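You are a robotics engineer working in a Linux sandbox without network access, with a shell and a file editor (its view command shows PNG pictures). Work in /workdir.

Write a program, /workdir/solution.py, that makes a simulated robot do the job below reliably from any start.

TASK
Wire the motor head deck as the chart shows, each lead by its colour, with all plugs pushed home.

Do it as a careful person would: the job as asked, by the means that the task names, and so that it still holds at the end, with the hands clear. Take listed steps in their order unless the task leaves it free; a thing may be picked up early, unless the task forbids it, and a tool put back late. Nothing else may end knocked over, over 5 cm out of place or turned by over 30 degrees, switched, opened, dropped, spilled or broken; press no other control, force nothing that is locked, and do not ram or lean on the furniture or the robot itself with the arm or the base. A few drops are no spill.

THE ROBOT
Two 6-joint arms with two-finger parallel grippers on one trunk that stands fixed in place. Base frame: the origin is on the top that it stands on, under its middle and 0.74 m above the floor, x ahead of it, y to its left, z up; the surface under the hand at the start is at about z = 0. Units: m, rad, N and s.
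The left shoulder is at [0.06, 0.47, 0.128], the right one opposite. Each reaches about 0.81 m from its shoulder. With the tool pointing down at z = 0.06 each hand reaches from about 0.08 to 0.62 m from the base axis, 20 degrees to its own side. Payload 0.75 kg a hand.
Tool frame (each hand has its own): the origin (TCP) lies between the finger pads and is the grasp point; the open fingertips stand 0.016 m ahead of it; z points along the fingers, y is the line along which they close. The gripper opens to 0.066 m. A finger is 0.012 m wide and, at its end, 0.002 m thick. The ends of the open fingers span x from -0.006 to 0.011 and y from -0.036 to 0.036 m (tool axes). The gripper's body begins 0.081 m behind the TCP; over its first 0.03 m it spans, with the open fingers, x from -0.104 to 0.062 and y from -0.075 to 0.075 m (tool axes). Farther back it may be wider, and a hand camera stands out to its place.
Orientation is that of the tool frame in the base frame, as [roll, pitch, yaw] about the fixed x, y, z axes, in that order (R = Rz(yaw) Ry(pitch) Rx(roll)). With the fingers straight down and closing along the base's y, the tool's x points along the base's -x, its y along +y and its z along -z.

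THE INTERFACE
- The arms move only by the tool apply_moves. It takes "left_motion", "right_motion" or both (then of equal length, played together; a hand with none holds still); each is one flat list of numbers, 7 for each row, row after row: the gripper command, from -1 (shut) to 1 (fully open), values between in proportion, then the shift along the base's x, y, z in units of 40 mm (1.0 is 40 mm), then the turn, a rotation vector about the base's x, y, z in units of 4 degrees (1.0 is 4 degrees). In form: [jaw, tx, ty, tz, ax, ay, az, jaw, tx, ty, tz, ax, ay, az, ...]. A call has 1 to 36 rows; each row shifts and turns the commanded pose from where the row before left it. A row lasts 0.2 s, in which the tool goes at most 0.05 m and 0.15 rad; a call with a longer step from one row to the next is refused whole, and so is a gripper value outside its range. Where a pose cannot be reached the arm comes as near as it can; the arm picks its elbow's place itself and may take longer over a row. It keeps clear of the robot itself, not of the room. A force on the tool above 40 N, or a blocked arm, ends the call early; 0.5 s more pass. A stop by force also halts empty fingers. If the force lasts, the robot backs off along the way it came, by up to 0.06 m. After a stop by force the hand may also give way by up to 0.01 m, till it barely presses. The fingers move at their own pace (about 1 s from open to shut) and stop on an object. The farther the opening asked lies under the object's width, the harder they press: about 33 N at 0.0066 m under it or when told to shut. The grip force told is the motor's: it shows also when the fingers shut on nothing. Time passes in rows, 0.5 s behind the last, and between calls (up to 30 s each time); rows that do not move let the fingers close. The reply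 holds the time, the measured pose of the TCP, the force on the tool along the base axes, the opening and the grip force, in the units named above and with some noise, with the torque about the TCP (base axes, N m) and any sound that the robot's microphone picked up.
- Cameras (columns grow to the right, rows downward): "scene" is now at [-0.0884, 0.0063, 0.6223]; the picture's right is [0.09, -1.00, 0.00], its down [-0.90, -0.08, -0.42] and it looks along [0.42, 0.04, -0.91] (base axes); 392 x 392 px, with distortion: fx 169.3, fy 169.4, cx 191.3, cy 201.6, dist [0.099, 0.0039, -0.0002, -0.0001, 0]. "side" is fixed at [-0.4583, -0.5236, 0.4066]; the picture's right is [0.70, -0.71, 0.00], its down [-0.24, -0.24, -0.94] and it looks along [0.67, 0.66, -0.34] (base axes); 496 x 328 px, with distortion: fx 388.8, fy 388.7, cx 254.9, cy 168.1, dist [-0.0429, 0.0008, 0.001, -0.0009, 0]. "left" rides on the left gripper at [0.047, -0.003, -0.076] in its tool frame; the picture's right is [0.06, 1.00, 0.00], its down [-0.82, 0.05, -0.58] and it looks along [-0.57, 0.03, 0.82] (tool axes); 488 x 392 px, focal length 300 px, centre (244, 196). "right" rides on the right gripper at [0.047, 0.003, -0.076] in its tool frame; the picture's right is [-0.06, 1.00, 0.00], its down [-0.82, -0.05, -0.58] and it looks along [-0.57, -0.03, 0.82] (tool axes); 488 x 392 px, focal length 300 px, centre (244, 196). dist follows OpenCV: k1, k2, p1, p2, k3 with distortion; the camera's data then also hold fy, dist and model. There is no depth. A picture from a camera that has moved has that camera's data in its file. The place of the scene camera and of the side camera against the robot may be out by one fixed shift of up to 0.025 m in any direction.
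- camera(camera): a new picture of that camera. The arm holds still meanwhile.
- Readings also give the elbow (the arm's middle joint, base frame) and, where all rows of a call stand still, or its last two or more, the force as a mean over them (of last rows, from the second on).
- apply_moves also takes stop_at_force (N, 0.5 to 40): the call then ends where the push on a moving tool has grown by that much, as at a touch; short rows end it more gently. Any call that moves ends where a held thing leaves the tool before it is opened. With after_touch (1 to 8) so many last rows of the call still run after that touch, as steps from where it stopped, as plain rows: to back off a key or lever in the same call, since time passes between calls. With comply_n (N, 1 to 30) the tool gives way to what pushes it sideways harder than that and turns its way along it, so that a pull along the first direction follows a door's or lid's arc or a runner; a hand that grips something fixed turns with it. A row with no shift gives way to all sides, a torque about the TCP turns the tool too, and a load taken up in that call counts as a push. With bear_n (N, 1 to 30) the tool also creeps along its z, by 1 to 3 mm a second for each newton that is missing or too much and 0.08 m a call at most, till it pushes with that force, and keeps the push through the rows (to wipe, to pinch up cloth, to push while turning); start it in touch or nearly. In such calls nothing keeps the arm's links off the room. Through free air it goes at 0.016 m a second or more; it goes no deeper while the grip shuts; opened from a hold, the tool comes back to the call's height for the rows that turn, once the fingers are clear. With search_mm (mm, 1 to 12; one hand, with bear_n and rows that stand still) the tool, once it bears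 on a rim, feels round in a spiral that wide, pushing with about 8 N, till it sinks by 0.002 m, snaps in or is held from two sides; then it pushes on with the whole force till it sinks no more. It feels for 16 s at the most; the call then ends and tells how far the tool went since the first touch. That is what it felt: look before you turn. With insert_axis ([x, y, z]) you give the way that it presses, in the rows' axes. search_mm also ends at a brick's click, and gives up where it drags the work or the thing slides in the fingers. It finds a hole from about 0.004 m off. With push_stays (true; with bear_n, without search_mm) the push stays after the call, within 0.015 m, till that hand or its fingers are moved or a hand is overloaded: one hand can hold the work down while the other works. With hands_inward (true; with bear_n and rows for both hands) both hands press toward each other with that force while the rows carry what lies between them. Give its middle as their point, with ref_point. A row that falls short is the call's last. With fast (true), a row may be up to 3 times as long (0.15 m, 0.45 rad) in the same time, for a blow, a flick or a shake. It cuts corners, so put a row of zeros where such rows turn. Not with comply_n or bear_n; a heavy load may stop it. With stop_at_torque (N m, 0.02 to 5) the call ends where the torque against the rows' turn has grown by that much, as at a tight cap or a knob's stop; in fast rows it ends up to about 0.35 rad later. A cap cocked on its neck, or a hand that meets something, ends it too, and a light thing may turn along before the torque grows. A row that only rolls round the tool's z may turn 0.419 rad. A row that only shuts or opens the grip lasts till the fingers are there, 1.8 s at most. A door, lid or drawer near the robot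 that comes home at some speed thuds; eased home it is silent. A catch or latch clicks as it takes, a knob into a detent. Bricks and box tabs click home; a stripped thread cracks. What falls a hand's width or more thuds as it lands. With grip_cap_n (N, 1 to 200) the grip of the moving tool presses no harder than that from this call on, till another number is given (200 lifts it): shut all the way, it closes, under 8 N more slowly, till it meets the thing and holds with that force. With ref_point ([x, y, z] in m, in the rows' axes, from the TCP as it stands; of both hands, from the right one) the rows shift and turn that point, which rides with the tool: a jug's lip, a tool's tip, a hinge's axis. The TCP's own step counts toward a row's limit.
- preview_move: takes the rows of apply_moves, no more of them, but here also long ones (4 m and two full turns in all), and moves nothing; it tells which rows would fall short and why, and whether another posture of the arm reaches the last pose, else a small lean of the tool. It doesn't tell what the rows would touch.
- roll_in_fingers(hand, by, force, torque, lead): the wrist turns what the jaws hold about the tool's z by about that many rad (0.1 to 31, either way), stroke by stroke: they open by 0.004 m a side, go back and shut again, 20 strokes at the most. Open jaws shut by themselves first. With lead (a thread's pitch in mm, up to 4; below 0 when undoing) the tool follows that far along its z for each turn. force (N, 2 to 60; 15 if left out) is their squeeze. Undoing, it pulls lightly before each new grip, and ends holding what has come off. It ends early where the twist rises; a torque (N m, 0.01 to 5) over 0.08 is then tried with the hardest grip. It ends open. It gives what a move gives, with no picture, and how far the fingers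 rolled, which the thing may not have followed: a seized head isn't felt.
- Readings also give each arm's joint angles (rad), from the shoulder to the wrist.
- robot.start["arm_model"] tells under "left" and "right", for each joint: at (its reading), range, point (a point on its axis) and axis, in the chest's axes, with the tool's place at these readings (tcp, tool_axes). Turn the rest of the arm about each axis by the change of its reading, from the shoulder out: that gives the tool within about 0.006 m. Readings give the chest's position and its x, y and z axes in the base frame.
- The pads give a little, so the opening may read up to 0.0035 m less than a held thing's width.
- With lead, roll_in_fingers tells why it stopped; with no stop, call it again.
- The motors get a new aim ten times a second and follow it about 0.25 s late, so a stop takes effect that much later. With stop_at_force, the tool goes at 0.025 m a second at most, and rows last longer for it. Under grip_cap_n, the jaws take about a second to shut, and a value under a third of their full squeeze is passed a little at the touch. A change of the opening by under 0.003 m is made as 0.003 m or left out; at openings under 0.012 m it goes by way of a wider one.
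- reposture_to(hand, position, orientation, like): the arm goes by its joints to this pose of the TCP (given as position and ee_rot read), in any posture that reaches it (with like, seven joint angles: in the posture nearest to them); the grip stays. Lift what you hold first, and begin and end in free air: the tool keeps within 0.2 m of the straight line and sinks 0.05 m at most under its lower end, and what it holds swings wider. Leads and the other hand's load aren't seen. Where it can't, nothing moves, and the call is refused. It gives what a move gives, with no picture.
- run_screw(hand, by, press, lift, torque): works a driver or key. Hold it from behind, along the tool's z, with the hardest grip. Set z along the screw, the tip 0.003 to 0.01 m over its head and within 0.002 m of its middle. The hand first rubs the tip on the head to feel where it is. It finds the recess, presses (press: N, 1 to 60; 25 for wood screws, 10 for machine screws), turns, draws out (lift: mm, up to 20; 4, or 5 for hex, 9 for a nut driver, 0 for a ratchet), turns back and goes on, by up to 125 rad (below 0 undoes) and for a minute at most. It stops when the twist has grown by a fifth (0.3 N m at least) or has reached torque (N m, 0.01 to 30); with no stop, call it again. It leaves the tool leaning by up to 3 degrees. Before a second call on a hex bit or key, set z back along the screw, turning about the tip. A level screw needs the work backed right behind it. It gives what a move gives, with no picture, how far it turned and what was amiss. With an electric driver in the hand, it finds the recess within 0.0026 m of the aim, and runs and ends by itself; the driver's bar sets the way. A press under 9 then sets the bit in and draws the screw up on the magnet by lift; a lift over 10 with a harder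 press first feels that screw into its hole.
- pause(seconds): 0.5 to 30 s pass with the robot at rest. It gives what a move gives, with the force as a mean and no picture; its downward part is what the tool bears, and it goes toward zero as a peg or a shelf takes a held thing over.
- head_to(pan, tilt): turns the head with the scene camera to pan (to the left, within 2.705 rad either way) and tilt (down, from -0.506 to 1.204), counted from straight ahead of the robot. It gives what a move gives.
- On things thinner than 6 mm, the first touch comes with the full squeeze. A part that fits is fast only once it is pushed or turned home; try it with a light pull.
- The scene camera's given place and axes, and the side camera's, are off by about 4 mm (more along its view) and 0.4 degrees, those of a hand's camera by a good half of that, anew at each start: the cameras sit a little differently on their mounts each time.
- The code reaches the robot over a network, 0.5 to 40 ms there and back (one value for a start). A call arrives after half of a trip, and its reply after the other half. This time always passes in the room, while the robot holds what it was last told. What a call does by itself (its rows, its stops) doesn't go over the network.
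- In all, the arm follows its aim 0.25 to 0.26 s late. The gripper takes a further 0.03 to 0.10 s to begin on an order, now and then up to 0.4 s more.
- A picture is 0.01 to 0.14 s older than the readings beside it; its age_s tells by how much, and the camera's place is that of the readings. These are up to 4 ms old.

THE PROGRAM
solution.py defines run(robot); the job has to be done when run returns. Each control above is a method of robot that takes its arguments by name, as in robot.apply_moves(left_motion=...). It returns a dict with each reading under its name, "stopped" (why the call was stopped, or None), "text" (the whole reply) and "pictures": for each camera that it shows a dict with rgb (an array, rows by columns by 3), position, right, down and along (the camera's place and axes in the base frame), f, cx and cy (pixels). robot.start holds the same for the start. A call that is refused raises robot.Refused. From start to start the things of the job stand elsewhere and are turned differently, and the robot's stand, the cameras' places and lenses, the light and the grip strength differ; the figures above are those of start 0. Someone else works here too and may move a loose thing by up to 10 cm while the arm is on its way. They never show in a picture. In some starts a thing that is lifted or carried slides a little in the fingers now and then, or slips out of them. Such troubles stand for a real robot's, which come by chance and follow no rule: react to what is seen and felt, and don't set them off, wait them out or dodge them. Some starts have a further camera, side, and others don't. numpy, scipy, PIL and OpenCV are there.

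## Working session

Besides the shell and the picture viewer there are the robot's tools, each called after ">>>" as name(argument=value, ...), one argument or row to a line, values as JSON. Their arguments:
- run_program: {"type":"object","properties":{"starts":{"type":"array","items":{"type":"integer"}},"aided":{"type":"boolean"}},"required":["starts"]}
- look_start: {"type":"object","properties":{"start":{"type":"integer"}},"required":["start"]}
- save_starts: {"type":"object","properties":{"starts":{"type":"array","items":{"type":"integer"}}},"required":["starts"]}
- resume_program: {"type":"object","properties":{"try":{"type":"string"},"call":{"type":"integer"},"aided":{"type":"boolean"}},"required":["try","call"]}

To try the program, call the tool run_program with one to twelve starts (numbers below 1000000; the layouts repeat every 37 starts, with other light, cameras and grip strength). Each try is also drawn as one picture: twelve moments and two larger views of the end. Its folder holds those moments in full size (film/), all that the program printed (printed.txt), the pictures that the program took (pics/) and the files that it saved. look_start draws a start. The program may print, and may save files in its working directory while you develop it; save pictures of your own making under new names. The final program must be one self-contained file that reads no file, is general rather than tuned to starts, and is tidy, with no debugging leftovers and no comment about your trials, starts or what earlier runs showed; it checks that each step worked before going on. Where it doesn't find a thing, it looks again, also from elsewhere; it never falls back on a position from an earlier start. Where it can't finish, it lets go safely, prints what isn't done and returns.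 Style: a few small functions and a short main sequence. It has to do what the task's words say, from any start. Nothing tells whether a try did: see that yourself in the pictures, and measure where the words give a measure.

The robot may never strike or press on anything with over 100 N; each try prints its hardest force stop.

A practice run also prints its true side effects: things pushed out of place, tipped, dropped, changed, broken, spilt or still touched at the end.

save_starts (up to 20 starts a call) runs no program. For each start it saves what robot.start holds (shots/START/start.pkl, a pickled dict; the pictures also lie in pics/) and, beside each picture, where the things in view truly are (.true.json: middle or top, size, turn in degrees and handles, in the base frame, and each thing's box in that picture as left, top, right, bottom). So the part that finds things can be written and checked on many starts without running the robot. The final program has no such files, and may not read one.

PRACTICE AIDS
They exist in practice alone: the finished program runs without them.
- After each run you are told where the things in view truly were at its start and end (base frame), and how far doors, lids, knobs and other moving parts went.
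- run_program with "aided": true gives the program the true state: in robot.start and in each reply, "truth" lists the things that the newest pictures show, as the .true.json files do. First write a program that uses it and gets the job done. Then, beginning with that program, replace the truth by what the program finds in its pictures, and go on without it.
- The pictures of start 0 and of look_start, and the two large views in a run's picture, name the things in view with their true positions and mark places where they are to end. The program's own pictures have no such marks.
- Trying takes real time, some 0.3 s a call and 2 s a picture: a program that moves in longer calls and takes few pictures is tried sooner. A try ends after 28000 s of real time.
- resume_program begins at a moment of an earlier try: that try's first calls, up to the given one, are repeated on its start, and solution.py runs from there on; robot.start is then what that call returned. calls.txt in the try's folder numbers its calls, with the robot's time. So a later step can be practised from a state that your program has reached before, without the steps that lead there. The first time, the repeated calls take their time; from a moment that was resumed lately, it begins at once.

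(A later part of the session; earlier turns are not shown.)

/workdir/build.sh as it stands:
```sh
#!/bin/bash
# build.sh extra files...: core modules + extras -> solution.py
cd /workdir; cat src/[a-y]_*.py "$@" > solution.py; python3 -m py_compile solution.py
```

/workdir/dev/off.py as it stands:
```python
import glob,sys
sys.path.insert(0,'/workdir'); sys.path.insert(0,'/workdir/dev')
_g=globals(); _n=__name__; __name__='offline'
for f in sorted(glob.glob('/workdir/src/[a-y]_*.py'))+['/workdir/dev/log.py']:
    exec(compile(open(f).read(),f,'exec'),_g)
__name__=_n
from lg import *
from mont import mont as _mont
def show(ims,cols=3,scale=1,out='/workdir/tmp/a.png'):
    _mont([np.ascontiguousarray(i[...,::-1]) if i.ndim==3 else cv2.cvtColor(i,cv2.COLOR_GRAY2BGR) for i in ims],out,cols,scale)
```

```bash
cd /workdir; cat src/f_pick.py
```

```text
# ---------------------------------------------------------------- taking up a plug

class Lead:
    """A lead, the two sockets that it joins, and where it was seen last."""
    SLACK = 0.16

    def __init__(self, colour, sockets, deck):
        self.colour, self.sockets, self.place, self.misses = colour, sockets, None, 0
        self.length = np.linalg.norm(deck.sockets[sockets[0]] - deck.sockets[sockets[1]]) + self.SLACK


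def survey(arm, deck, place):
    """Looks down on the bench at that place, from as far back as keeps the hand off the chart."""
    poses = (looking_pose(arm, place * [1, 1, 0] + [-back, 0, 0.28], place * [1, 1, 0] + 0.02 * X, np.pi) for back in np.arange(0.03, 0.5, 0.02))
    arm.opening = OPEN
    travel(arm, deck, next(pose for pose in poses if deck.clears_chart(pose, 0.035)), 0.17)
    view = arm.look()
    keep(view=view.pose, tool=view.tool, tag="survey")
    return BenchView(view, deck)


def search_places(deck, arm):
    near = deck.middle[1] + 0.19 * arm.side
    return [np.array([x, y, 0]) for x, y in ((0.33, near), (0.1, near - 0.03 * arm.side), (0.12, 0.28 * arm.side), (0.27, 0.33 * arm.side), (0.28, 0.46 * arm.side), (0.42, 0.36 * arm.side))]


def find_leads(arms, deck, leads):
    """Notes where each lead lies: at its clearest plug, or else at its clearest stretch of cord."""
    benches = []
    for arm in arms:
        make_way(arms, arm)
        benches += [survey(arm, deck, place) for place in search_places(deck, arm)]
    for lead in leads:
        found = [fit for bench in benches for fit in bench.plugs(lead.colour)] or [fit for bench in benches for fit in bench.cords(lead.colour)]
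        if found:
            lead.place = carry(max(found, key=lambda fit: fit[0])[1], -0.03 * X)


def pick_pose(arm, deck, plug, leans=(30, 22, 15, 8, 0, -10)):
    """The hand's pose with its fingertips on the bench on both sides of the lying plug, or None."""
    fingertips = np.array([[x, y, 0.016] for x in (-0.006, 0.006) for y in (-0.013, 0.013)])
    for twist, lean in itertools.product((0, 7, -7, 14, -14), leans):
        pose = hand_pose(heading_of(plug) + twist * DEG, lean * DEG, carry(plug, (PIN + BODY / 2 - GRIP) * X), PAD)
        pose[2, 3] -= carry(pose, fingertips)[:, 2].min()
        free = not deck.covers(carry(pose, np.r_[fingertips, fingertips * [1.5, 1.2, 0]]), 2 * MM).any()
        if free and deck.suits(arm, pose, shifted(pose, 0.07 * Z)) and arm.clears_itself(*(shifted(pose, up * Z) for up in (0.15, 0.07, 0))):
            return pose


def crowding(bench, plug):
    """How much lies where the fingers would close on the plug, on its worse side."""
    return max(bench.clutter(plug @ frame(origin=[-0.007, y, 0]), 0.017, 0.003) for y in (-0.012, 0.012))


def find_loose(arm, deck, lead, benches, finder):
    """The pose of a plug or a stretch of cord that the hand can take, from the first of these pictures that shows one, or None."""
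    for bench in benches:
        found = sorted(finder(bench, lead.colour)[:60], key=lambda fit: 2 * crowding(bench, fit[1]) - fit[0])
        note("survey", lead.colour, [(round(float(s), 2), (deck.local(p[:3, 3])[:2] / MM).round().tolist(), round(heading_of(p) / DEG), round(float(crowding(bench, p)), 2)) for s, p in found[:3]])
        for _, pose in found[lead.misses % 2:] + found[:1]:
            if crowding(bench, pose) < 0.45 + 0.1 * lead.misses and pick_pose(arm, deck, pose) is not None:
                return pose


def close_in(arm, deck, lead, thing, finder):
    """Looks at the lying thing from close by till the hand hovers right over it; gives its pose, the pose to grip it in, and its crowding."""
    pose = pick_pose(arm, deck, thing)
    for _ in range(3):
        if pose is None:
            break
        travel(arm, deck, shifted(pose, 0.07 * Z), 0.15 if np.linalg.norm((arm.tool() - pose)[:2, 3]) > 0.05 else 0)
        view = arm.look()
        keep(view=view.pose, tool=view.tool, tag="hover", colour=lead.colour)
        bench = BenchView(view, deck)
        near = finder(bench, lead.colour, thing[:3, 3], 0.03)
        if not near:
            raise Trouble("it is no longer where it was")
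        before, thing = thing, min(near, key=lambda fit: np.linalg.norm((fit[1] - thing)[:3] @ [0.05, 0, 0, 10]) - fit[0])[1]
        note(lead.colour, "hover", round(near[0][0], 2), (thing - before)[:2, 3] / MM, round(heading_of(thing) / DEG), "crowd", round(float(crowding(bench, thing)), 2))
        pose = pick_pose(arm, deck, thing)
        if pose is not None and thing[:3, 0] @ before[:3, 0] > 0.95 and np.linalg.norm((thing - before)[:3, 3]) < 0.015:
            return thing, pose, crowding(bench, thing)
    raise Trouble("the hand could not get over it")


def pinch(arm, pose, thinnest, thickest):
    """Sets the fingertips down at the pose and shuts them on a thing of that thickness."""
    arm.opening = 0.021
    arm.settle(shifted(pose, 0.02 * Z), PAD, 1.5 * MM)
    arm.press([pose], -2 * Z, PAD, step=0.01)
    note("down", (arm.tool() - pose)[:3, 3] / MM @ pose[:3, :3], "lean", round(np.arcsin(pose[2, 0]) / DEG))
    if arm.tool()[2, 3] > pose[2, 3] + 0.005:
        raise Trouble("the fingers met something beside it")
    if arm.force[2] > 12:
        arm.press([arm.tool()], -2 * Z, PAD)
    arm.grip(0, 3)
    note("width", arm.width / MM)
    if not thinnest < arm.width < thickest:
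        arm.grip(0.021)
        raise Trouble("the fingers did not get it alone")


def take(arm, deck, lead, plug):
    """Grips the lying plug and lifts it; gives its pose in the hand."""
    plug, pose, crowded = close_in(arm, deck, lead, plug, BenchView.plugs)
    pinch(arm, pose, 0.0085, 0.013)
    held = np.linalg.inv(arm.tool()) @ plug @ frame(origin=(PIN + BODY / 2) * X)
    rise(arm, 0.045)
    if crowded > 0.06 and lead.misses < 2:
        raise Trouble("the fingers may have caught a cord with the plug")
    return frame(held_pose(slant_of(held))[:3, :3], held[:3, 3] * [1, 0, 1])


def shift_lead(arm, deck, lead, cord, spot):
    """Draws a lead whose plugs cannot be taken to a free spot, by its cord."""
    pinch(arm, close_in(arm, deck, lead, cord, BenchView.cords)[1], 0.001, 0.006)
    travel(arm, deck, frame(arm.tool()[:3, :3], spot + 0.095 * Z), 0.095)
    lead.place = spot


def check_grip(arm):
    if arm.width < 0.008:
        raise Trouble("the plug slipped out of the fingers")


# ---------------------------------------------------------------- standing a plug up in the fingers

def swing_poses(deck, held, slant, angle):
    """The hand's poses that keep the pin's tip at the foot of the rim while the plug turns in the fingers to that slant."""
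    foot, pad, now = deck.rim(angle, MM) + 0.002 * Z, carry(held, -GRIP * X), slant_of(held)
    return [hand_pose(heading_of(deck.pose) + angle + np.pi, (25 * DEG - b) / 3, foot, pad + GRIP * np.array([np.sin(b), 0, np.cos(b)]))
            for b in np.linspace(now, slant, int(abs(now - slant) / (7 * DEG)) + 2)]


class Lane:
    """The free bench on one side of the deck: angles at which the hand can work at the rim, and a spot for a lead's loose end."""

    def __init__(self, arm, deck, lead, socket):
        def cost(angle, beyond, along, across, pull):
            patch = frame(deck.pose[:3, :3] @ turn(angle * Z), deck.rim(angle, beyond))
            return self.bench.clutter(patch, along, across, lead.colour) + pull * np.linalg.norm((patch[:3, 3] - deck.sockets[socket])[:2])

        self.bench = survey(arm, deck, deck.middle + [0, 0.21 * arm.side, 0])
        angles = np.radians([*range(72, 130, 7), 152, 160, 170]) * arm.side
        self.angles = sorted((angle for angle in angles if deck.suits(arm, *swing_poses(deck, held_pose(80 * DEG), 25 * DEG, angle))),
                             key=lambda angle: cost(angle, 0.022, 0.018, 0.01, 3))
        spots = [(angle, beyond) for angle in np.radians(range(85, 135, 5)) * arm.side for beyond in np.array([0.08, 0.1, 0.12]) + 0.015 * min(lead.misses, 3)
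                 if np.linalg.norm((deck.rim(angle, beyond) - arm.shoulder)[:2]) > 0.21]
        self.spot = deck.rim(*min(spots, key=lambda spot: cost(*spot, 0.04, 0.03, 1)))
        note("lane", np.degrees(self.angles[:3]), deck.local(self.spot)[:2] / MM)


def turn_upright(arm, deck, held, slant, angle):
    """With a light grip, sets the pin against the deck's rim and swings the hand over it."""
    swing, inward = swing_poses(deck, held, slant, angle), unit(deck.middle - deck.rim(angle))
    start = shifted(swing[0], 0.002 * Z - 0.007 * inward)
    travel(arm, deck, shifted(start, 0.025 * Z - 0.005 * inward), 0.08)
    arm.settle(start, held[:3, 3], 1.5 * MM, 2)
    arm.play(rest=1, grip_cap_n=8)
    arm.press([swing[0], *swing], 3 * inward, held[:3, 3])
    note("swing", round(angle / DEG), (arm.tool() - swing[-1])[:3, 3] / MM @ turn(heading_of(swing[0]) * Z), arm.force)
    arm.press([shifted(swing[-1], -0.008 * inward)], 0 * Z, PAD, grip_cap_n=200)


def measure_held(arm, deck, angle):
    """Looks at the held plug against the bench beside the deck; gives its pose in the hand."""
    views, usual = [], held_pose(30 * DEG)[:3, 3]
    for aside, beyond in ((-3.5, 0.022), (3.5, 0.04), (-7, 0.055), (8, 0.02)):
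        pose = hand_pose(heading_of(deck.pose) + angle + np.pi, 0, deck.rim(angle + aside * DEG, beyond) + 0.035 * Z, usual)
        travel(arm, deck, pose, 0.14 if np.linalg.norm((arm.tool() - pose)[:2, 3]) > 0.07 else 0)
        check_grip(arm)
        views.append(arm.look())
        keep(view=views[-1].pose, tool=arm.tool(), mount=arm.mount(), tag="pivoted", colour=arm.colour, n=len(views))
        if len(views) > 1:
            score, held = see_held(views, arm.mount(), arm.width)
            note("held", round(score, 1), "slant", round(slant_of(held) / DEG), "slid", (carry(held, -GRIP * X) - PAD) @ held[:3, :3] / MM, true_held(arm, held))
            if score > (5, 4.6, 3.8)[len(views) - 2]:
                return held
    raise Trouble("the plug was not made out in the fingers")


def socket_poses(arm, deck, socket, held):
    """The hand's poses that stand the held plug on the socket, those that face the shoulder first."""
    place = deck.sockets[socket]
    poses = [hand_pose(bearing(arm.shoulder - place) + aside * DEG, -slant_of(held), place, held[:3, 3]) for aside in sorted(range(-90, 91, 10), key=abs)]
    return [pose for pose in poses if deck.suits(arm, shifted(pose, -0.02 * Z), shifted(pose, 0.07 * Z))]


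def best_slant(arm, deck, socket):
    """A small slant of the plug in the fingers, well among those at which the hand can stand it on the socket."""
    slants = [slant for slant in np.arange(22, 58, 2) * DEG if socket_poses(arm, deck, socket, held_pose(slant))]
    if not slants:
        raise Trouble(f"{socket} is out of the {arm.name} hand's reach")
    return min(slants[0] + 12 * DEG, np.mean(slants))


def stand_up(arm, deck, socket, held, angles):
    """Turns the plug in the fingers till it can be stood on the socket; gives its pose in the hand."""
    slant = best_slant(arm, deck, socket)
    for attempt in range(4):
        firm = np.linalg.norm(held[:3, 3] - PAD) < GRIP + 0.0055
        if firm and 16 * DEG < slant_of(held) < slant + 8 * DEG and socket_poses(arm, deck, socket, held):
            return held
        if not slant < slant_of(held) < 87 * DEG or attempt == 3:
            raise Trouble("the plug does not sit in the fingers as needed")
        turn_upright(arm, deck, held, slant - attempt * 6 * DEG, angles[attempt % len(angles)])
        held = measure_held(arm, deck, angles[attempt % len(angles)])
```

```bash
cd /workdir; cat src/g_plug.py src/h_job.py; cat dev/log.py dev/f8.py
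```

```text
# ---------------------------------------------------------------- carrying a plug to its socket

def gap(points, *line):
    """The least distance, seen from above, between the points and a line with corners."""
    along = np.concatenate([np.linspace(a, b, 40) for a, b in zip(line, line[1:])])
    return min((np.linalg.norm((along - point)[:, :2], axis=1).min() for point in points), default=1)


def choose_pose(arm, deck, socket, held, anchor, tried):
    """The hand's pose at the socket that keeps the fingers off other plugs, and the cord, on its way to its anchor, behind them and off the sockets."""
    def merit(pose):
        ahead = level(heading_of(pose))
        loop, again = place - 0.03 * ahead, sum(ahead @ level(heading_of(other)) > 0.8 for other in tried)
        cord_room = min(gap(empty, place, loop, anchor), 0.015) + 2 * min(gap([place], loop, anchor), 0.026)
        trailing = min(ahead @ level(bearing(place - anchor)), 0.5) * deck.covers(anchor)
        strain = (1 - ahead @ level(bearing(arm.shoulder - place))) ** 2
        return 10 * deck.finger_room(pose, socket) + cord_room + 0.012 * (trailing - strain) - 0.04 * again

    place, empty = deck.sockets[socket], [other for name, other in deck.sockets.items() if name not in {*deck.filled, socket}]
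    return max(socket_poses(arm, deck, socket, held), key=merit)


def raised_pose(arm, place, height, like):
    """The hand high over that place, tipped toward its shoulder, with its wrist rolled as in the other pose."""
    for lower, lean in itertools.product((0, 0.03, 0.06), (30, 45, 60)):
        pose = hand_pose(bearing(arm.shoulder - place), -lean * DEG, np.r_[place[:2], height - lower], PAD)
        if arm.reaches(pose):
            return arm.tool(np.r_[arm.joints(pose)[:5], arm.joints(like)[5]])
    raise Trouble("the lead cannot be lifted high enough")


def lay_out(arm, deck, lead, pose, spot):
    """Lifts the lead till it hangs free, and lays its other plug down at the spot, pin outward, on the way to the pose."""
    outward, start = unit((spot - pose[:3, 3]) * [1, 1, 0]), arm.tool()[:3, 3]
    spot = spot + 0.04 * level(heading_of(pose))
    if deck.covers(start):
        arm.move(raised_pose(arm, start, lead.length + 0.11, pose), step=0.02)
    arm.move(raised_pose(arm, spot + 0.025 * outward, lead.length + 0.08, pose), step=0.025)
    arm.play(rest=5)
    keep_scene(arm, "hang")
    check_grip(arm)
    arm.move(raised_pose(arm, spot + 0.025 * outward, lead.length + 0.025, pose), raised_pose(arm, spot - 0.04 * outward, lead.length - 0.03, pose),
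             shifted(pose, 0.06 * Z + 0.015 * outward), step=0.02)


def carry_over(arm, deck, socket, held, pose, anchor):
    """Carries a lead's second plug past the first, which stays behind the fingers, and on till the cord trails it; then back over its socket."""
    def over(start, direction, *distances):
        stops = (shifted(pose, np.r_[(start + far * direction)[:2], 0.11] - place) for far in distances)
        return [stop for stop in stops if deck.suits(arm, stop)][:1]

    place, here, ahead = deck.sockets[socket], carry(arm.tool(), held[:3, 3]), level(heading_of(pose))
    onward = level(bearing(place - anchor))
    beyond = over(place, unit(onward + 0.3 * ahead), 0.075, 0.06, 0.045, 0.03)
    note("beyond", [round(np.linalg.norm((stop - pose)[:2, 3]) / MM) for stop in beyond])
    arm.move(shifted(arm.tool(), (0.1 - here[2]) * Z), *over(here, ahead, 0), *over(anchor, ahead, 0.07, 0.05, 0.03), *beyond, *beyond, shifted(pose, 0.06 * Z))


# ---------------------------------------------------------------- plugging in and out

def depth(arm, deck, socket, tip):
    return deck.sockets[socket][2] - carry(arm.tool(), tip)[2]


def sweep(arm, pose, *heights):
    """Lowers the plug over the socket to each height in turn, and leads it round there to push cords out from under it."""
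    circle = [0 * X, *(0.013 * level(angle) for angle in np.linspace(0, 2.4 * np.pi, 13) + heading_of(pose)), 0 * X]
    arm.move(*(shifted(pose, height * Z + aside) for height in heights for aside in circle))


def probe(arm, deck, socket, tip, pose):
    """Sets the pin down at the pose and leans on it lightly; tells whether it sinks in."""
    for height in (0.009, 0.006, 0.003):
        arm.move(shifted(pose, height * Z))
    arm.press([shifted(pose, -MM * Z)], 0 * Z, tip)
    axes = turn(heading_of(pose) * Z)
    text = [(carry(arm.tool(), tip) - carry(pose, tip)) @ axes / MM]
    for push in (7, 7, 8, 10, 12):
        before = depth(arm, deck, socket, tip)
        arm.press([arm.tool()], -push * Z, tip)
        text += [(carry(arm.tool(), tip) - carry(pose, tip)) @ axes / MM, arm.force @ axes]
        if depth(arm, deck, socket, tip) > 0.005 or depth(arm, deck, socket, tip) < before + MM and arm.force[2] > 7.5:
            break
    note("probe", "YES" if depth(arm, deck, socket, tip) > 0.004 else "NO ", *text, true_plug(arm, arm.colour))
    return depth(arm, deck, socket, tip) > 0.004


def feel_for_socket(arm, deck, socket, held, pose):
    """Looks for the hole and probes there till the pin goes in; tells whether it did."""
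    tip, place = held[:3, 3], deck.sockets[socket]
    sweep(arm, pose, 0.045, 0.034, 0.024)
    arm.move(shifted(pose, 0.014 * Z))
    view = arm.look()
    keep(view=view.pose, tool=view.tool, mount=view.mount, tag="over", colour=arm.colour, socket=socket, held=held)
    check_grip(arm)
    clear, hole = see_hole(view, place)
    note("over", socket, round(float(clear), 2), (hole - place)[:2] / MM, true_plug(arm, arm.colour))
    aim = (hole if clear > 0.6 else place) - place
    sweep(arm, shifted(pose, aim), 0.014, 0.004)
    return any(probe(arm, deck, socket, tip, shifted(pose, aim + turn(heading_of(pose) * Z)[:, :2] @ aside * MM))
               for aside in ((0, 0), (0, 0), (-1.5, 0), (1.5, 0), (0, 1.3), (0, -1.3), (-3, 0), (3, 0), (0, 0)))


def push_home(arm, deck, socket, tip):
    """Pushes straight down, harder and harder, till the plug has snapped in and is seated; tells whether it did."""
    home, push = shifted(arm.tool(), (depth(arm, deck, socket, tip) - PIN) * Z), -8 * Z
    for _ in range(9):
        enough = 20 if "snap" in arm.heard else 35
        if not arm.press([home], push, tip):
            break
        note("push", push, (carry(arm.tool(), tip) - deck.sockets[socket]) / MM, arm.force)
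        if arm.force[2] > enough or depth(arm, deck, socket, tip) > PIN + 0.006:
            break
        push = push + 0.5 * arm.force * [1, 1, 0] - min(7, 37 - arm.force[2]) * Z
    arm.press([arm.tool()], -2 * Z, tip)
    return "snap" in arm.heard


def clear_of(pose):
    """The way of the open fingers from a standing plug."""
    return shifted(pose, 0.025 * Z - 0.02 * pose[:3, 2]), shifted(pose, 0.06 * Z - 0.04 * pose[:3, 2])


def let_go(arm):
    arm.grip(0.02)
    arm.move(*clear_of(arm.tool()))


def pull_out(arm, deck, socket, tip):
    """Pulls the held plug straight up, harder and harder, till it is free."""
    start = arm.tool()
    for pull in range(4, 36, 7):
        if depth(arm, deck, socket, tip) > 0.005:
            arm.press([shifted(start, 0.004 * Z)], pull * Z, tip)
    arm.press([shifted(start, 0.035 * Z)], 0 * Z, tip, step=0.02)
    arm.retrim()


def grip_standing(arm, deck, socket):
    """Grips the plug that stands in the socket; gives the place of its tip in the hand."""
    held, before = held_pose(best_slant(arm, deck, socket)), deck.filled[socket]
    pose = shifted(max(socket_poses(arm, deck, socket, held), key=lambda pose: 500 * deck.finger_room(pose, socket) + pose[:2, 0] @ before[:2, 0]), -PIN * Z)
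    near, far = clear_of(pose)
    arm.opening = 0.021
    travel(arm, deck, far, 0.17)
    arm.settle(near, PAD)
    arm.press([pose], 0 * Z, PAD, step=0.01)
    arm.grip(0, 3)
    note("unplug", (arm.tool() - pose)[:3, 3] / MM, arm.width / MM)
    if not 0.0085 < arm.width < 0.013:
        let_go(arm)
        raise Trouble(f"the plug in {socket} could not be gripped")
    return carry(np.linalg.inv(arm.tool()), deck.sockets[socket] - PIN * Z) * [1, 0, 1]


def unplug(arm, deck, socket):
    """Takes a plug out of its socket again; one that will not come is pushed back home."""
    arm.heard = ""
    for _ in range(3):
        pull_out(arm, deck, socket, grip_standing(arm, deck, socket))
        if "pop" in arm.heard:
            note("pulled", true_plug(arm, arm.colour))
            del deck.filled[socket]
            return
        let_go(arm)
    push_home(arm, deck, socket, grip_standing(arm, deck, socket))
    let_go(arm)
    raise Trouble(f"the plug did not come out of {socket}")


def plug_in(arm, deck, lead, socket, held, lane):
    """Brings the held plug into the socket and lets go of it once it is home."""
    first, tried = [deck.sockets[name] for name in lead.sockets if name in deck.filled], []
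    for attempt in range(5):
        check_grip(arm)
        if attempt:
            held = measure_held(arm, deck, lane.angles[0])
        held = stand_up(arm, deck, socket, held, lane.angles)
        pose = choose_pose(arm, deck, socket, held, first[0] if first else lane.spot, tried)
        note("route", round(np.degrees(heading_of(pose) - bearing(arm.shoulder - deck.sockets[socket]) + np.pi) % 360 - 180))
        if first:
            carry_over(arm, deck, socket, held, pose, first[0])
        else:
            lay_out(arm, deck, lead, pose, lane.spot)
        lead.place, arm.heard = lane.spot, ""
        ready = feel_for_socket(arm, deck, socket, held, pose) and not (attempt < 3 and cord_at_foot(arm.look(), arm.tool(), held))
        keep_view(arm, "entered", socket=socket, colour=arm.colour, ready=ready)
        home = ready and push_home(arm, deck, socket, held[:3, 3])
        keep_view(arm, "home" if home else "failed", colour=arm.colour, socket=socket, held=held)
        note("HOME" if home else "FAILED", true_plug(arm, arm.colour))
        if home:
            deck.filled[socket] = pose
            return let_go(arm)
        pull_out(arm, deck, socket, held[:3, 3])
        tried.append(pose)
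    raise Trouble(f"the plug did not go into {socket}")


def lay_down(arm, deck, spot):
    """Puts what the hand may hold on the bench at the spot, and lifts the hand."""
    if arm.opening == 0 and arm.width > 0.001:
        outward = unit(spot - deck.middle)
        pose = hand_pose(bearing(outward), 15 * DEG, spot - 0.02 * outward + 0.04 * Z)
        travel(arm, deck, pose, 0.14 if deck.covers(arm.tool()[:3, 3]) else 0.08)
    arm.grip(0.025)
    rise(arm, 0.15)


# ---------------------------------------------------------------- the job

def connect(arms, deck, lead):
    """Puts one more plug of this lead into a socket, or brings the lead to where that can be done."""
    arm = arms[int(lead.place[1] < deck.middle[1])]
    arm.colour = lead.colour  # dev
    near, far = sorted(lead.sockets, key=lambda name: (name not in deck.filled, np.linalg.norm(deck.sockets[name] - deck.rim(100 * DEG * arm.side))))
    begun = near in deck.filled
    make_way(arms, arm)
    lane = Lane(arm, deck, lead, near)
    places = [lead.place, *sorted(search_places(deck, arm), key=lambda place: np.linalg.norm(place - lead.place))[:2 if begun else 6]]
    note("=====", lead.colour, far if begun else near, "misses", lead.misses)

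    def benches():
        return itertools.chain([lane.bench], (survey(arm, deck, place) for place in places))

    plug = find_loose(arm, deck, lead, benches(), BenchView.plugs) if lead.misses % 4 < 3 else None
    try:
        if plug is not None:
            lead.place = carry(plug, -0.03 * X)
            plug_in(arm, deck, lead, far if begun else near, take(arm, deck, lead, plug), lane)
        elif begun:
            unplug(arm, deck, near)
            plug_in(arm, deck, lead, near, measure_held(arm, deck, lane.angles[0]), lane)
        elif (cord := find_loose(arm, deck, lead, benches(), BenchView.cords)) is not None:
            shift_lead(arm, deck, lead, cord, lane.spot)
        else:
            lead.place = None
            find_leads(arms, deck, [lead])
            raise Trouble("it was not where it had been")
        lead.misses = lead.misses + 1 if plug is None else 0
    finally:
        lay_down(arm, deck, lane.spot)


def unfinished(deck, leads):
    return [lead for lead in leads if not set(lead.sockets) <= set(deck.filled)]


def wire(arms, deck, lead):
    """Works on one lead till both its plugs are home, a few tries at most."""
    for _ in range(9):
        try:
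            if unfinished(deck, [lead]) and lead.place is not None:
                connect(arms, deck, lead)
        except Trouble as trouble:
            note("TROUBLE", trouble)
            print(f"The {lead.colour} lead needs another try: {trouble}.")
            lead.misses += 1


def check_sockets(arms, deck):
    """Looks at the deck from four places; a socket whose hole shows twice has lost its plug."""
    holes = []
    for arm, back in itertools.product(arms, (0.06, 0.01)):
        make_way(arms, arm)
        arm.opening = OPEN
        travel(arm, deck, looking_pose(arm, deck.middle + [-back, 0.03 * arm.side, 0.28], deck.middle + [-0.03, 0, 0.04], np.pi), 0.2)
        view = arm.look()
        keep(view=view.pose, tool=view.tool, tag="final")
        note("check", np.array([see_hole(view, place)[0] for place in deck.sockets.values()]))
        holes += [name for name, place in deck.sockets.items() if see_hole(view, place)[0] > 0.82]
    deck.filled = {name: pose for name, pose in deck.filled.items() if holes.count(name) < 2}


def in_order(deck, leads):
    """The side of the longest lead, whose cord will lie over most sockets, comes last; on each side, what lies in the way comes first."""
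    def rank(lead):
        x, y, _ = deck.local(lead.place)
        return y * deck.local(max(leads, key=lambda other: other.length).place)[1] > 0, np.hypot(x / 2, abs(y) - DISC_RADIUS)

    return sorted(leads, key=rank)


def wire_deck(arms, deck, leads):
    """Wires the leads, and comes back to any that is left."""
    for _ in range(3):
        find_leads(arms, deck, unfinished(deck, leads))
        note({l.colour: (deck.local(l.place)[:2] / MM).round().tolist() for l in leads if l.place is not None})
        for lead in in_order(deck, [lead for lead in unfinished(deck, leads) if lead.place is not None]):
            wire(arms, deck, lead)
        check_sockets(arms, deck)
        if not unfinished(deck, leads):
            return
    raise Trouble("no plug is home in " + ", ".join(name for name in SOCKETS if name not in deck.filled))


def run(robot):
    arms = [Arm(robot, "left", 1), Arm(robot, "right", -1)]
    try:
        make_way(arms)
        deck = Deck(calibrate(arms, find_deck(robot)))
        keep(deck=deck.pose, errors=[a.errors for a in arms])
        leads = [Lead(colour, sockets, deck) for colour, sockets in read_chart(arms, deck).items()]
        wire_deck(arms, deck, leads)
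        last_look(arms, deck)  # dev
        print("Done: every plug has snapped home as the chart shows.")
    except (Trouble, robot.Refused) as trouble:
        print(f"Not done: {trouble}.")
    with contextlib.suppress(Trouble, robot.Refused):
        make_way(arms)


# ---- development only
import pickle, traceback, time
np.set_printoptions(precision=2, suppress=True, linewidth=200)
LOG = []
CLOCK = [0]
NOTES = open("notes.txt", "w") if __name__ != "offline" else __import__("sys").stdout
def note(*a):
    print("%6.1f #%d" % (CLOCK[0], sum(1 for l in LOG if 'call' in l)), *a, file=NOTES, flush=True)
def keep(**k):
    LOG.append(k)
class Logged:
    def __init__(s, robot):
        s.robot, s.start, s.Refused, s.truth = robot, robot.start, robot.Refused, robot.start.get("truth")
    def __getattr__(s, name):
        def call(**k):
            r = getattr(s.robot, name)(**k)
            CLOCK[0] = r.get("t", CLOCK[0])
            if "truth" in r: s.truth = r["truth"]
            q = {a: b for a, b in r.items() if a != "pictures"}
            q["pictures"] = {c: {a: (cv2.imencode(".png", b)[1] if a == "rgb" else b) for a, b in p.items()} for c, p in (r.get("pictures") or {}).items()}
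            LOG.append(dict(call=name, args=k, reply=q))
            if name == "apply_moves" and (r["stopped"] or "out of reach" in r["text"] or "heard" in r):
                note("   !", (r["stopped"] or "")[:110], [(a, b) for a, b in r.items() if "reach" in a or a == "heard"])
            return r
        return call
def logged(main):
    def run(robot):
        t = time.time()
        try:
            main(Logged(robot))
        except Exception:
            traceback.print_exc(file=__import__("sys").stdout)
        print("wall %.0f cpu %.0f" % (time.time() - t, time.process_time()))
        pickle.dump(LOG, open("log.pkl", "wb"))
    return run
def keep_view(arm, tag, **k):
    v = arm.look(); keep(view=v.pose, tag=tag, tool=arm.tool(), **k); return v
def true_plug(arm, colour):
    P=[t for t in (arm.robot.truth or []) if t['name']==colour+' bullet plug']
    if not P: return None
    t=min(P,key=lambda t:np.linalg.norm(t['centre']-arm.tool()[:3,3]))
    return (np.array(t['centre'])/MM).round(), t.get('yaw'), t.get('tilt')
def true_held(arm, held):
    t=true_plug(arm, arm.colour)
    if t is None or t[1] is None: return None
    return "true slant %.0f dz %.1f"%(t[2]-np.arcsin(arm.tool()[2,0])/DEG, carry(arm.tool()@held,-0.0235*X)[2]/MM-t[0][2])
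def keep_scene(arm, tag):
    if SCENES:
        arm.robot.camera(camera="side" if "side" in arm.robot.start["pictures"] else "scene"); keep(tag=tag, view=np.eye(4), colour=arm.colour)
SCENES = False
def last_look(arms, deck):
    arm = arms[int(deck.chart[1, 3] < -0.05)]; middle = deck.chart[:3, 3]; make_way(arms, arm)
    arm.move(looking_pose(arm, np.array([deck.middle[0] - 0.03, middle[1], 0.32]), middle + [0, 0, -0.05], np.pi))
    view = arm.look(); keep(view=view.pose, tool=view.tool, tag="chart", end=True)
    print("chart moved", ((see_chart(view, deck)[0] - deck.chart)[:3, 3] / MM).round())
run=logged(run)
```

```bash
cd /workdir; cat dev/mkresume.py dev/state.py dev/x5.py; cat dev/sub.py; grep -n -B12 -A12 'over BOARD L' runs/043_start46/notes.txt | cut -c1-220 | head -60
```

```text
# mkresume.py run:call ... -> dev/state.py with the calibration, filled sockets and the next 'over' for each; restore picks by the arm's position
from off import *
cases=[]
for a in sys.argv[1:]:
    run,n=a.split(':'); n=int(n); L=load(run); c=[l for l in L if 'deck' in l][0]; deck=Deck(c['deck'])
    chart=None
    for i,l in enumerate(L):
        if l.get('tag')=='chart' and not l.get('end'):
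            v=View(pic(L[i-1])); v.pose=l['view']; chart=see_chart(v,deck)[0]
    filled={}; k=0; over=None
    for i,l in enumerate(L):
        k+='call' in l
        if 'call' in l and k==n: at=l['reply']['left_position']+l['reply']['right_position']
        if k<=n and l.get('tag')=='home': filled[l['socket']]=l['tool'].round(4).tolist()
        if k>=n and l.get('tag')=='over' and over is None: over=dict(socket=l['socket'],colour=l['colour'],held=l['held'].round(5).tolist(),hand=L[i-1]['args']['camera'],heading=float(heading_of(l['tool'])))
    cases.append(dict(at=list(at),errors=[e.tolist() for e in c['errors']],deck=c['deck'].tolist(),chart=chart.tolist(),filled=filled,over=over)); print(run,list(filled),over and over['socket'])
open('/workdir/dev/state.py','w').write(f'''
CASES={cases}
def restore(robot):
    robot.start=dict(robot.start); P={{}}
    for h in ('left','right'):
        r=robot.camera(camera=h); P.update(r['pictures']); robot.start.update(r)
    robot.start['pictures']=P
    c=min(CASES,key=lambda c:np.linalg.norm(np.r_[robot.start['left_position'],robot.start['right_position']]-c['at']))
    arms=[Arm(robot,'left',1),Arm(robot,'right',-1)]
    for a,e in zip(arms,c['errors']):
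        a.errors=np.array(e); a.command=a.lead(a.q); a.retrim()
        if a.width<0.015: a.opening=0
    deck=Deck(np.array(c['deck'])); deck.chart=np.array(c['chart']); deck.filled={{k:np.array(v) for k,v in c['filled'].items()}}
    keep(deck=deck.pose,errors=[a.errors for a in arms])
    return arms,deck,c['over']
WIRING={{'brown':('MAINS L','SWITCH IN'),'black':('SWITCH OUT','BOARD L'),'blue':('MAINS N','BOARD N'),'green':('MAINS E','MOTOR E'),'red':('BOARD A','MOTOR A'),'white':('BOARD B','MOTOR B')}}
''')

CASES=[{'at': [0.233, 0.0147, 0.0957, 0.2247, -0.3721, 0.24], 'errors': [[-0.017019542992013196, -0.0023356049419199563, 0.0011120996349389739, 0.016011184894926474, 0.006895175030186775, 0.018491752384462844, -0.0034052652296271114, 0.0009190611621924195, 0.0009542047975437796, -0.0015402887677657404, -0.00271620327697188, -0.004094628889857249], [-0.02035699545502848, -0.0029228867750391804, -0.0059343274214346264, 0.061531599766913775, -0.0077226613807690175, 0.005497627007217249, -0.005503294647552723, -0.0006577819446449091, -0.00011305786425093541, -0.0011052200011052273, 0.00016621827799249414, 0.0004673329560397925]], 'deck': [[0.9999981838004595, -0.001905884514441904, 0.0, 0.3439381381697709], [0.001905884514441904, 0.9999981838004595, 0.0, 0.001721205306493245], [0.0, 0.0, 1.0, 0.0], [0.0, 0.0, 0.0, 1.0]], 'chart': [[0.5122166424463738, 0.10452846326765347, -0.8524716485419714, 0.6247604254321666], [-0.053836138494678554, 0.9945218953682733, 0.08959838070567443, 0.16041401945745987], [0.8571673007021123, 0.0, 0.5150380749100542, 0.11685733840561693], [0.0, 0.0, 0.0, 1.0]], 'filled': {'BOARD B': [[-0.8333, -0.3741, 0.4071, 0.3536], [-0.335, 0.9274, 0.1665, -0.0886], [-0.4399, 0.0024, -0.8981, 0.0649], [0.0, 0.0, 0.0, 1.0]], 'MOTOR B': [[-0.8913, -0.1302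, 0.4343, 0.3707], [-0.1168, 0.9915, 0.0576, 0.0257], [-0.4381, 0.0006, -0.8989, 0.0787], [0.0, 0.0, 0.0, 1.0]], 'BOARD A': [[-0.8742, -0.2619, 0.409, 0.354], [-0.2397, 0.9651, 0.1057, -0.054], [-0.4224, -0.0056, -0.9064, 0.0652], [0.0, 0.0, 0.0, 1.0]], 'MOTOR A': [[-0.8145, -0.3475, 0.4645, 0.3723], [-0.3046, 0.9377, 0.1673, 0.0571], [-0.4937, -0.0053, -0.8696, 0.0726], [0.0, 0.0, 0.0, 1.0]], 'BOARD L': [[0.6384, -0.6615, -0.3935, 0.317], [-0.5697, -0.7499, 0.3363, -0.0557], [-0.5175, 0.0095, -0.8556, 0.0674], [0.0, 0.0, 0.0, 1.0]], 'SWITCH OUT': [[-0.4796, -0.8492, 0.2209, 0.2415], [-0.7754, 0.528, 0.3465, -0.015], [-0.4108, -0.0051, -0.9117, 0.0662], [0.0, 0.0, 0.0, 1.0]], 'MAINS L': [[-0.886, -0.0517, 0.4608, 0.2954], [-0.044, 0.9987, 0.0276, 0.1061], [-0.4616, 0.0042, -0.8871, 0.0667], [0.0, 0.0, 0.0, 1.0]]}, 'over': {'socket': 'SWITCH IN', 'colour': 'brown', 'held': [[0.37461, 0.0, 0.92718, 0.01165], [0.0, -1.0, 0.0, 0.00073], [0.92718, 0.0, -0.37461, 0.03522], [0.0, 0.0, 0.0, 1.0]], 'hand': 'left', 'heading': 2.3019938182961233}}, {'at': [0.2183, 0.3689, 0.2415, 0.2507, -0.1041, 0.0973], 'errors': [[-0.002651532280980783, 0.005111588962669445, -0.01154065956730212, 0.03005649796998788, -0.010855705275648855, -0.030565906621929567, -0.0038685602246999163, 0.00027236537357748226, 0.00031081296896684794, 0.00013011099831022007, 0.00015840234101626496, 0.002634819007803928], [0.0006983224875531663, 0.007115771024779792, -0.0022220239026870523, -0.031467664041640114, 0.019354320720930095, 0.04764823409446281, -0.0028102175419237162, -0.001923687202747344, -0.0006375526005806988, -0.0019157970195770016, -0.003996377561093445, 0.0023674059740532937]], 'deck': [[0.999995952669743, 0.0028451088086765305, 0.0, 0.2904295329900199], [-0.0028451088086765305, 0.999995952669743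, 0.0, -0.05308546773351484], [0.0, 0.0, 1.0, 0.0], [0.0, 0.0, 0.0, 1.0]], 'chart': [[0.5143322331283188, 0.052335956242943835, -0.8559925827069843, 0.5418892793876608], [-0.026955010151942623, 0.9986295347545738, 0.04486067034242803, 0.10653352776630563], [0.8571673007021123, 0.0, 0.5150380749100542, 0.1151430038042127], [0.0, 0.0, 0.0, 1.0]], 'filled': {'MAINS N': [[0.6556, 0.6713, -0.3457, 0.2537], [0.6048, -0.7409, -0.292, 0.0222], [-0.4521, -0.0176, -0.8918, 0.0662], [0.0, 0.0, 0.0, 1.0]], 'BOARD N': [[-0.5463, 0.7912, 0.2747, 0.2548], [0.7147, 0.6114, -0.3396, -0.1381], [-0.4367, 0.0108, -0.8995, 0.0642], [0.0, 0.0, 0.0, 1.0]], 'MAINS L': [[-0.8829, -0.0836, 0.4621, 0.2436], [-0.0715, 0.9965, 0.0438, 0.0505], [-0.4641, 0.0056, -0.8857, 0.0654], [0.0, 0.0, 0.0, 1.0]], 'SWITCH IN': [[-0.615, 0.7115, 0.3399, 0.1852], [0.6241, 0.7027, -0.3417, -0.032], [-0.4819, 0.002, -0.8762, 0.0679], [0.0, 0.0, 0.0, 1.0]]}, 'over': {'socket': 'BOARD L', 'colour': 'black', 'held': [[0.38268, 0.0, 0.92388, 0.01129], [0.0, -1.0, 0.0, 0.00093], [0.92388, 0.0, -0.38268, 0.03943], [0.0, 0.0, 0.0, 1.0]], 'hand': 'right', 'heading': -2.772728999752959}}, {'at': [0.1896, -0.0266, 0.0952, 0.2239, -0.352, 0.2485], 'errors': [[0.0345974067364391, -0.0014566228667282856, 0.0030613436766542164, -0.052733191718156235, -0.024887652263597716, 0.03459934505205179, -0.004389400476710143, 0.0008988309860781963, 0.0004055641141586814, 0.00027787581125554193, -0.0006651985371170261, 0.0021967032440498558], [-0.0013739940480668547, 0.001658785106495362, 0.0059752820481584505, -0.023441601443738656, 0.03889441648583534, 0.0025957531741582175, -8.58868003976572e-05, -0.0018200204679682845, -0.0011249796449785603, -0.0005354785170005226, -0.0010552150556637529, 0.0003971554377375347]], 'deck': [[0.9999091895747254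, 0.013476372064310642, 0.0, 0.2833207837057525], [-0.013476372064310642, 0.9999091895747254, 0.0, -0.053566207060790155], [0.0, 0.0, 1.0, 0.0], [0.0, 0.0, 0.0, 1.0]], 'chart': [[0.5086971015512256, 0.15643446504023087, -0.8466141488428828, 0.5079255052028875], [-0.08056970572390468, 0.9876883405951378, 0.13409050813531365, -0.10738479568727091], [0.8571673007021123, 0.0, 0.5150380749100542, 0.1151430038042127], [0.0, 0.0, 0.0, 1.0]], 'filled': {'BOARD L': [[0.6008, -0.7483, -0.2812, 0.2551], [-0.6754, -0.6633, 0.3223, -0.1107], [-0.4277, -0.0038, -0.9039, 0.0641], [0.0, 0.0, 0.0, 1.0]], 'SWITCH OUT': [[-0.4035, -0.901, 0.1593, 0.1812], [-0.8372, 0.4338, 0.3329, -0.072], [-0.3691, 0.001, -0.9294, 0.0747], [0.0, 0.0, 0.0, 1.0]], 'MAINS L': [[0.5289, 0.8047, -0.2697, 0.2474], [0.7278, -0.5935, -0.3435, 0.0558], [-0.4365, -0.0147, -0.8996, 0.0684], [0.0, 0.0, 0.0, 1.0]]}, 'over': {'socket': 'SWITCH IN', 'colour': 'brown', 'held': [[0.30071, 0.0, 0.95372, 0.01023], [0.0, -1.0, 0.0, -0.00078], [0.95372, 0.0, -0.30071, 0.03674], [0.0, 0.0, 0.0, 1.0]], 'hand': 'left', 'heading': 2.3317611589150524}}, {'at': [0.2584, -0.1278, 0.0851, 0.2217, -0.3513, 0.2412], 'errors': [[0.0345974067364391, -0.0014566228667282856, 0.0030613436766542164, -0.052733191718156235, -0.024887652263597716, 0.03459934505205179, -0.004389400476710143, 0.0008988309860781963, 0.0004055641141586814, 0.00027787581125554193, -0.0006651985371170261, 0.0021967032440498558], [-0.0013739940480668547, 0.001658785106495362, 0.0059752820481584505, -0.023441601443738656, 0.03889441648583534, 0.0025957531741582175, -8.58868003976572e-05, -0.0018200204679682845, -0.0011249796449785603, -0.0005354785170005226, -0.0010552150556637529, 0.0003971554377375347]], 'deck': [[0.9999091895747254, 0.013476372064310642, 0.0, 0.2833207837057525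], [-0.013476372064310642, 0.9999091895747254, 0.0, -0.053566207060790155], [0.0, 0.0, 1.0, 0.0], [0.0, 0.0, 0.0, 1.0]], 'chart': [[0.5086971015512256, 0.15643446504023087, -0.8466141488428828, 0.5079255052028875], [-0.08056970572390468, 0.9876883405951378, 0.13409050813531365, -0.10738479568727091], [0.8571673007021123, 0.0, 0.5150380749100542, 0.1151430038042127], [0.0, 0.0, 0.0, 1.0]], 'filled': {'BOARD L': [[0.6008, -0.7483, -0.2812, 0.2551], [-0.6754, -0.6633, 0.3223, -0.1107], [-0.4277, -0.0038, -0.9039, 0.0641], [0.0, 0.0, 0.0, 1.0]], 'SWITCH OUT': [[-0.4035, -0.901, 0.1593, 0.1812], [-0.8372, 0.4338, 0.3329, -0.072], [-0.3691, 0.001, -0.9294, 0.0747], [0.0, 0.0, 0.0, 1.0]], 'MAINS L': [[0.5289, 0.8047, -0.2697, 0.2474], [0.7278, -0.5935, -0.3435, 0.0558], [-0.4365, -0.0147, -0.8996, 0.0684], [0.0, 0.0, 0.0, 1.0]], 'SWITCH IN': [[-0.6544, 0.7291, 0.2005, 0.1804], [0.6997, 0.6844, -0.2048, -0.0316], [-0.2865, 0.0063, -0.9581, 0.0653], [0.0, 0.0, 0.0, 1.0]], 'BOARD A': [[-0.8726, -0.2704, 0.4068, 0.2929], [-0.2517, 0.9626, 0.1001, -0.1094], [-0.4186, -0.015, -0.908, 0.0626], [0.0, 0.0, 0.0, 1.0]], 'MOTOR A': [[0.7373, -0.4721, -0.4832, 0.3201], [-0.3966, -0.8815, 0.2561, 0.0006], [-0.5469, 0.0028, -0.8372, 0.0805], [0.0, 0.0, 0.0, 1.0]], 'MAINS N': [[-0.8588, -0.03, 0.5115, 0.2374], [-0.0194, 0.9995, 0.0261, 0.0197], [-0.512, 0.0125, -0.8589, 0.0682], [0.0, 0.0, 0.0, 1.0]]}, 'over': {'socket': 'BOARD N', 'colour': 'blue', 'held': [[0.46175, 0.0, 0.88701, 0.01275], [0.0, -1.0, 0.0, -0.00068], [0.88701, 0.0, -0.46175, 0.03781], [0.0, 0.0, 0.0, 1.0]], 'hand': 'left', 'heading': 2.390027580187455}}, {'at': [0.2319, 0.1127, 0.098, 0.4016, -0.3542, 0.1903], 'errors': [[-0.004256548897233773, 0.0029321990799699785, -0.007001774023842611, 0.00964599255094054, 0.02350734909952341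, -0.022791174734635565, -0.006540682523641286, 0.002049425733254554, 0.002042584434888276, -0.0018840821099203313, 3.230937353474339e-05, 0.0005353108118286331], [0.007593838424436705, 0.007519011766784617, -0.012383894589088227, -0.033726692583035754, 0.029657713856710136, 0.043575631169849686, -0.00012167355706026125, 0.0005698780540686351, 0.0008430732158784058, -0.0008728520049461362, 0.0013981405429187614, 0.0019936656444062423]], 'deck': [[0.9999751402262194, -0.007051165120243005, 0.0, 0.3368824899139509], [0.007051165120243005, 0.9999751402262194, 0.0, 0.09876272368018155], [0.0, 0.0, 1.0, 0.0], [0.0, 0.0, 0.0, 1.0]], 'chart': [[0.49748857807782515, 0.25881904510252074, -0.8279600331986582, 0.6042367106463093], [-0.13330166273966076, 0.9659258262890683, 0.22185122226082596, 0.19289024800555182], [0.8571673007021123, 0.0, 0.5150380749100542, 0.11342866920280849], [0.0, 0.0, 0.0, 1.0]], 'filled': {'MAINS L': [[-0.8757, -0.0096, 0.4828, 0.2899], [-0.0001, 0.9998, 0.0197, 0.203], [-0.4829, 0.0173, -0.8755, 0.0653], [0.0, 0.0, 0.0, 1.0]]}, 'over': {'socket': 'SWITCH IN', 'colour': 'brown', 'held': [[0.46175, 0.0, 0.88701, 0.01476], [0.0, -1.0, 0.0, -0.00077], [0.88701, 0.0, -0.46175, 0.03646], [0.0, 0.0, 0.0, 1.0]], 'hand': 'left', 'heading': 2.371963831596687}}, {'at': [0.2013, 0.1016, 0.0918, 0.4042, -0.3592, 0.1909], 'errors': [[-0.021325942996527437, -0.005521229458349945, -0.0020365304345108777, 0.031108339993199584, 0.03810033061314659, -0.04228837020027134, -0.004701239117629696, 0.003547708586639545, 0.0021659800024959146, 0.0015466602519364596, -0.0012985078912955347, -0.0020456002872099714], [-0.0012061983309763138, 0.0028388735861302698, -0.0026154110439986803, 0.013872700962831008, -0.004511454844655084, 0.09483521520859649, -0.0011430649024777749, -0.002101103600823113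, -0.0011461023819349162, 0.0002995282326572404, -0.002777553141128186, -0.0004580205882276295]], 'deck': [[0.9999316174392485, -0.011694462164984624, 0.0, 0.2395496106601775], [0.011694462164984624, 0.9999316174392485, 0.0, -0.0001069999026943578], [0.0, 0.0, 1.0, 0.0], [0.0, 0.0, 0.0, 1.0]], 'chart': [[0.5143322331283188, -0.052335956242943835, -0.8559925827069843, 0.5087627432969697], [0.026955010151942623, 0.9986295347545738, -0.04486067034242803, 0.073953315730056], [0.8571673007021123, 0.0, 0.5150380749100542, 0.1151430038042127], [0.0, 0.0, 0.0, 1.0]], 'filled': {}, 'over': {'socket': 'MAINS L', 'colour': 'brown', 'held': [[0.37461, 0.0, 0.92718, 0.01044], [0.0, -1.0, 0.0, 0.00026], [0.92718, 0.0, -0.37461, 0.0408], [0.0, 0.0, 0.0, 1.0]], 'hand': 'left', 'heading': 0.711670864308436}}]
def restore(robot):
    robot.start=dict(robot.start); P={}
    for h in ('left','right'):
        r=robot.camera(camera=h); P.update(r['pictures']); robot.start.update(r)
    robot.start['pictures']=P
    c=min(CASES,key=lambda c:np.linalg.norm(np.r_[robot.start['left_position'],robot.start['right_position']]-c['at']))
    arms=[Arm(robot,'left',1),Arm(robot,'right',-1)]
    for a,e in zip(arms,c['errors']):
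        a.errors=np.array(e); a.command=a.lead(a.q); a.retrim()
        if a.width<0.015: a.opening=0
    deck=Deck(np.array(c['deck'])); deck.chart=np.array(c['chart']); deck.filled={k:np.array(v) for k,v in c['filled'].items()}
    keep(deck=deck.pose,errors=[a.errors for a in arms])
    return arms,deck,c['over']
WIRING={'brown':('MAINS L','SWITCH IN'),'black':('SWITCH OUT','BOARD L'),'blue':('MAINS N','BOARD N'),'green':('MAINS E','MOTOR E'),'red':('BOARD A','MOTOR A'),'white':('BOARD B','MOTOR B')}
def main(robot):
    arms,deck,o=restore(robot); arm,eye=arms if o['hand']=='left' else arms[::-1]; arm.colour=o['colour']
    held=np.array(o['held']); socket=o['socket']; place=deck.sockets[socket]; tip=held[:3,3]
    pose=hand_pose(o['heading'],-slant_of(held),place,held[:3,3])
    view=keep_view(arm,'over',socket=socket,held=held,colour=arm.colour)
    clear,hole=see_hole(view,place); pose=shifted(pose,(hole if clear>0.6 else place)-place)
    def enter():
        keep_view(arm,'low',socket=socket,held=held,colour=arm.colour)
        ok=any(probe(arm, deck, socket, tip, shifted(pose, turn(heading_of(pose) * Z)[:, :2] @ aside * MM)) for aside in ((0, 0), (0, 0), (-1.5, 0), (1.5, 0), (0, 1.3), (0, -1.3)))
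        keep_view(arm,'entered',socket=socket,held=held,colour=arm.colour)
    sweep(arm,pose,0.014,0.004)
    enter()
    arm.press([shifted(pose,0.004*Z)],0*Z,tip,step=0.005); arm.retrim()
    sweep(arm,pose,0.0005)
    note('after scrape',(carry(arm.tool(),tip)-place)/MM)
    arm.move(shifted(pose,0.004*Z))
    enter()
    arm.heard=''
    push_home(arm,deck,socket,tip); keep_view(arm,'home',socket=socket,held=held,colour=arm.colour)
    let_go(arm); arm.look(); print('plug',true_plug(arm,arm.colour),socket)
run=logged(main)
def sub(f,a,b,n=1):
    f='/workdir/src/'+f; s=open(f).read(); assert s.count(a)==n,(f,a,s.count(a))
    open(f,'w').write(s.replace(a,b))
def swap(f,name,new):
    import re
    f='/workdir/src/'+f; s=open(f).read(); m=re.search(r'^def '+name+r'\(.*?(?=\n\n\n|\Z)',s,re.S|re.M); assert m,name
    open(f,'w').write(s[:m.start()]+new.strip('\n')+('\n' if m.end()==len(s) else '')+s[m.end():])
17-  61.1 #40 chart {'brown': ['MAINS L', 'SWITCH IN'], 'black': ['SWITCH OUT', 'BOARD L'], 'blue': ['MAINS N', 'BOARD N'], 'green': ['MAINS E', 'MOTOR E'], 'red': ['MOTOR A', 'BOARD A'], 'white': ['MOTOR B', 'BOARD B']}
18-  85.5 #64 {'brown': [-118.0, 208.0], 'black': [-169.0, -197.0], 'blue': [-120.0, 311.0], 'green': [-4.0, 380.0], 'red': [60.0, -307.0], 'white': [-0.0, -387.0]}
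19-  99.4 #66 lane [-128. -107. -100.] [ -96.36 -206.64]
20-  99.4 #66 ===== black BOARD L misses 0
21-  99.4 #66 survey black []
22- 101.5 #68 survey black [(0.93, [-198.0, -196.0], 178, 0.0), (0.92, [-217.0, -161.0], 176, 0.0)]
23- 103.5 #72 black hover 0.94 [-0.98  0.53] 178 crowd 0.0
24- 107.3 #77 down [-0.2  -1.75  0.89] lean 30
25- 108.7 #78 width 10.0
26- 120.6 #83 swing -128 [ 0.74 -0.24  0.1 ] [ 0.3  0.6 -1.1]
27- 123.9 #88 held 6.0 slant 26 slid [-1.58 -0.03 -0.55] true slant 25 dz 0.3
28- 123.9 #88 route 70
29: 143.0 #95 over BOARD L 0.98 [-0.2  1. ] (array([208., -56.,  78.]), 51.0, 1)
30- 154.2 #102 probe YES [-0.57 -0.65 -0.81] [-0.6  -0.98 -3.23] [-1.24 -1.17  4.6 ] [-0.79 -1.03 -6.77] [-0.54 -1.23  6.4 ] (array([208., -54.,  57.]), 50.0, 2)
31- 155.0 #104 push [-0. -0. -8.] [-1.21  0.62 -8.93] [-1.2 -4.  19.8]
32- 155.7 #105    !  [('heard', 'snap')]
33- 155.7 #105 push [ -0.6  -2.  -15. ] [ -1.03   0.69 -11.75] [-0.6 -2.3 25. ]
34- 156.5 #106 push [ -0.9   -3.15 -22.  ] [ -1.28   0.63 -13.2 ] [ 0.1 -0.4 30.5]
35- 157.2 #108 HOME (array([208., -55.,  50.]), 49.0, 2)
36- 165.0 #114 lane [-128. -107. -100.] [ -96.36 -206.64]
37- 165.0 #114 ===== black SWITCH OUT misses 0
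38- 165.0 #114 survey black [(0.92, [-99.0, -224.0], -116, 0.0)]
39- 168.8 #118 black hover 0.95 [0.62 0.98] -114 crowd 0.0
40- 172.0 #122 down [-0.4   2.15  0.94] lean 22
41- 173.3 #123 width 10.0
```

```bash
cd /workdir; ./build.sh dev/log.py dev/f8.py; cp -r src src_v9
```

```text
(no output)
```

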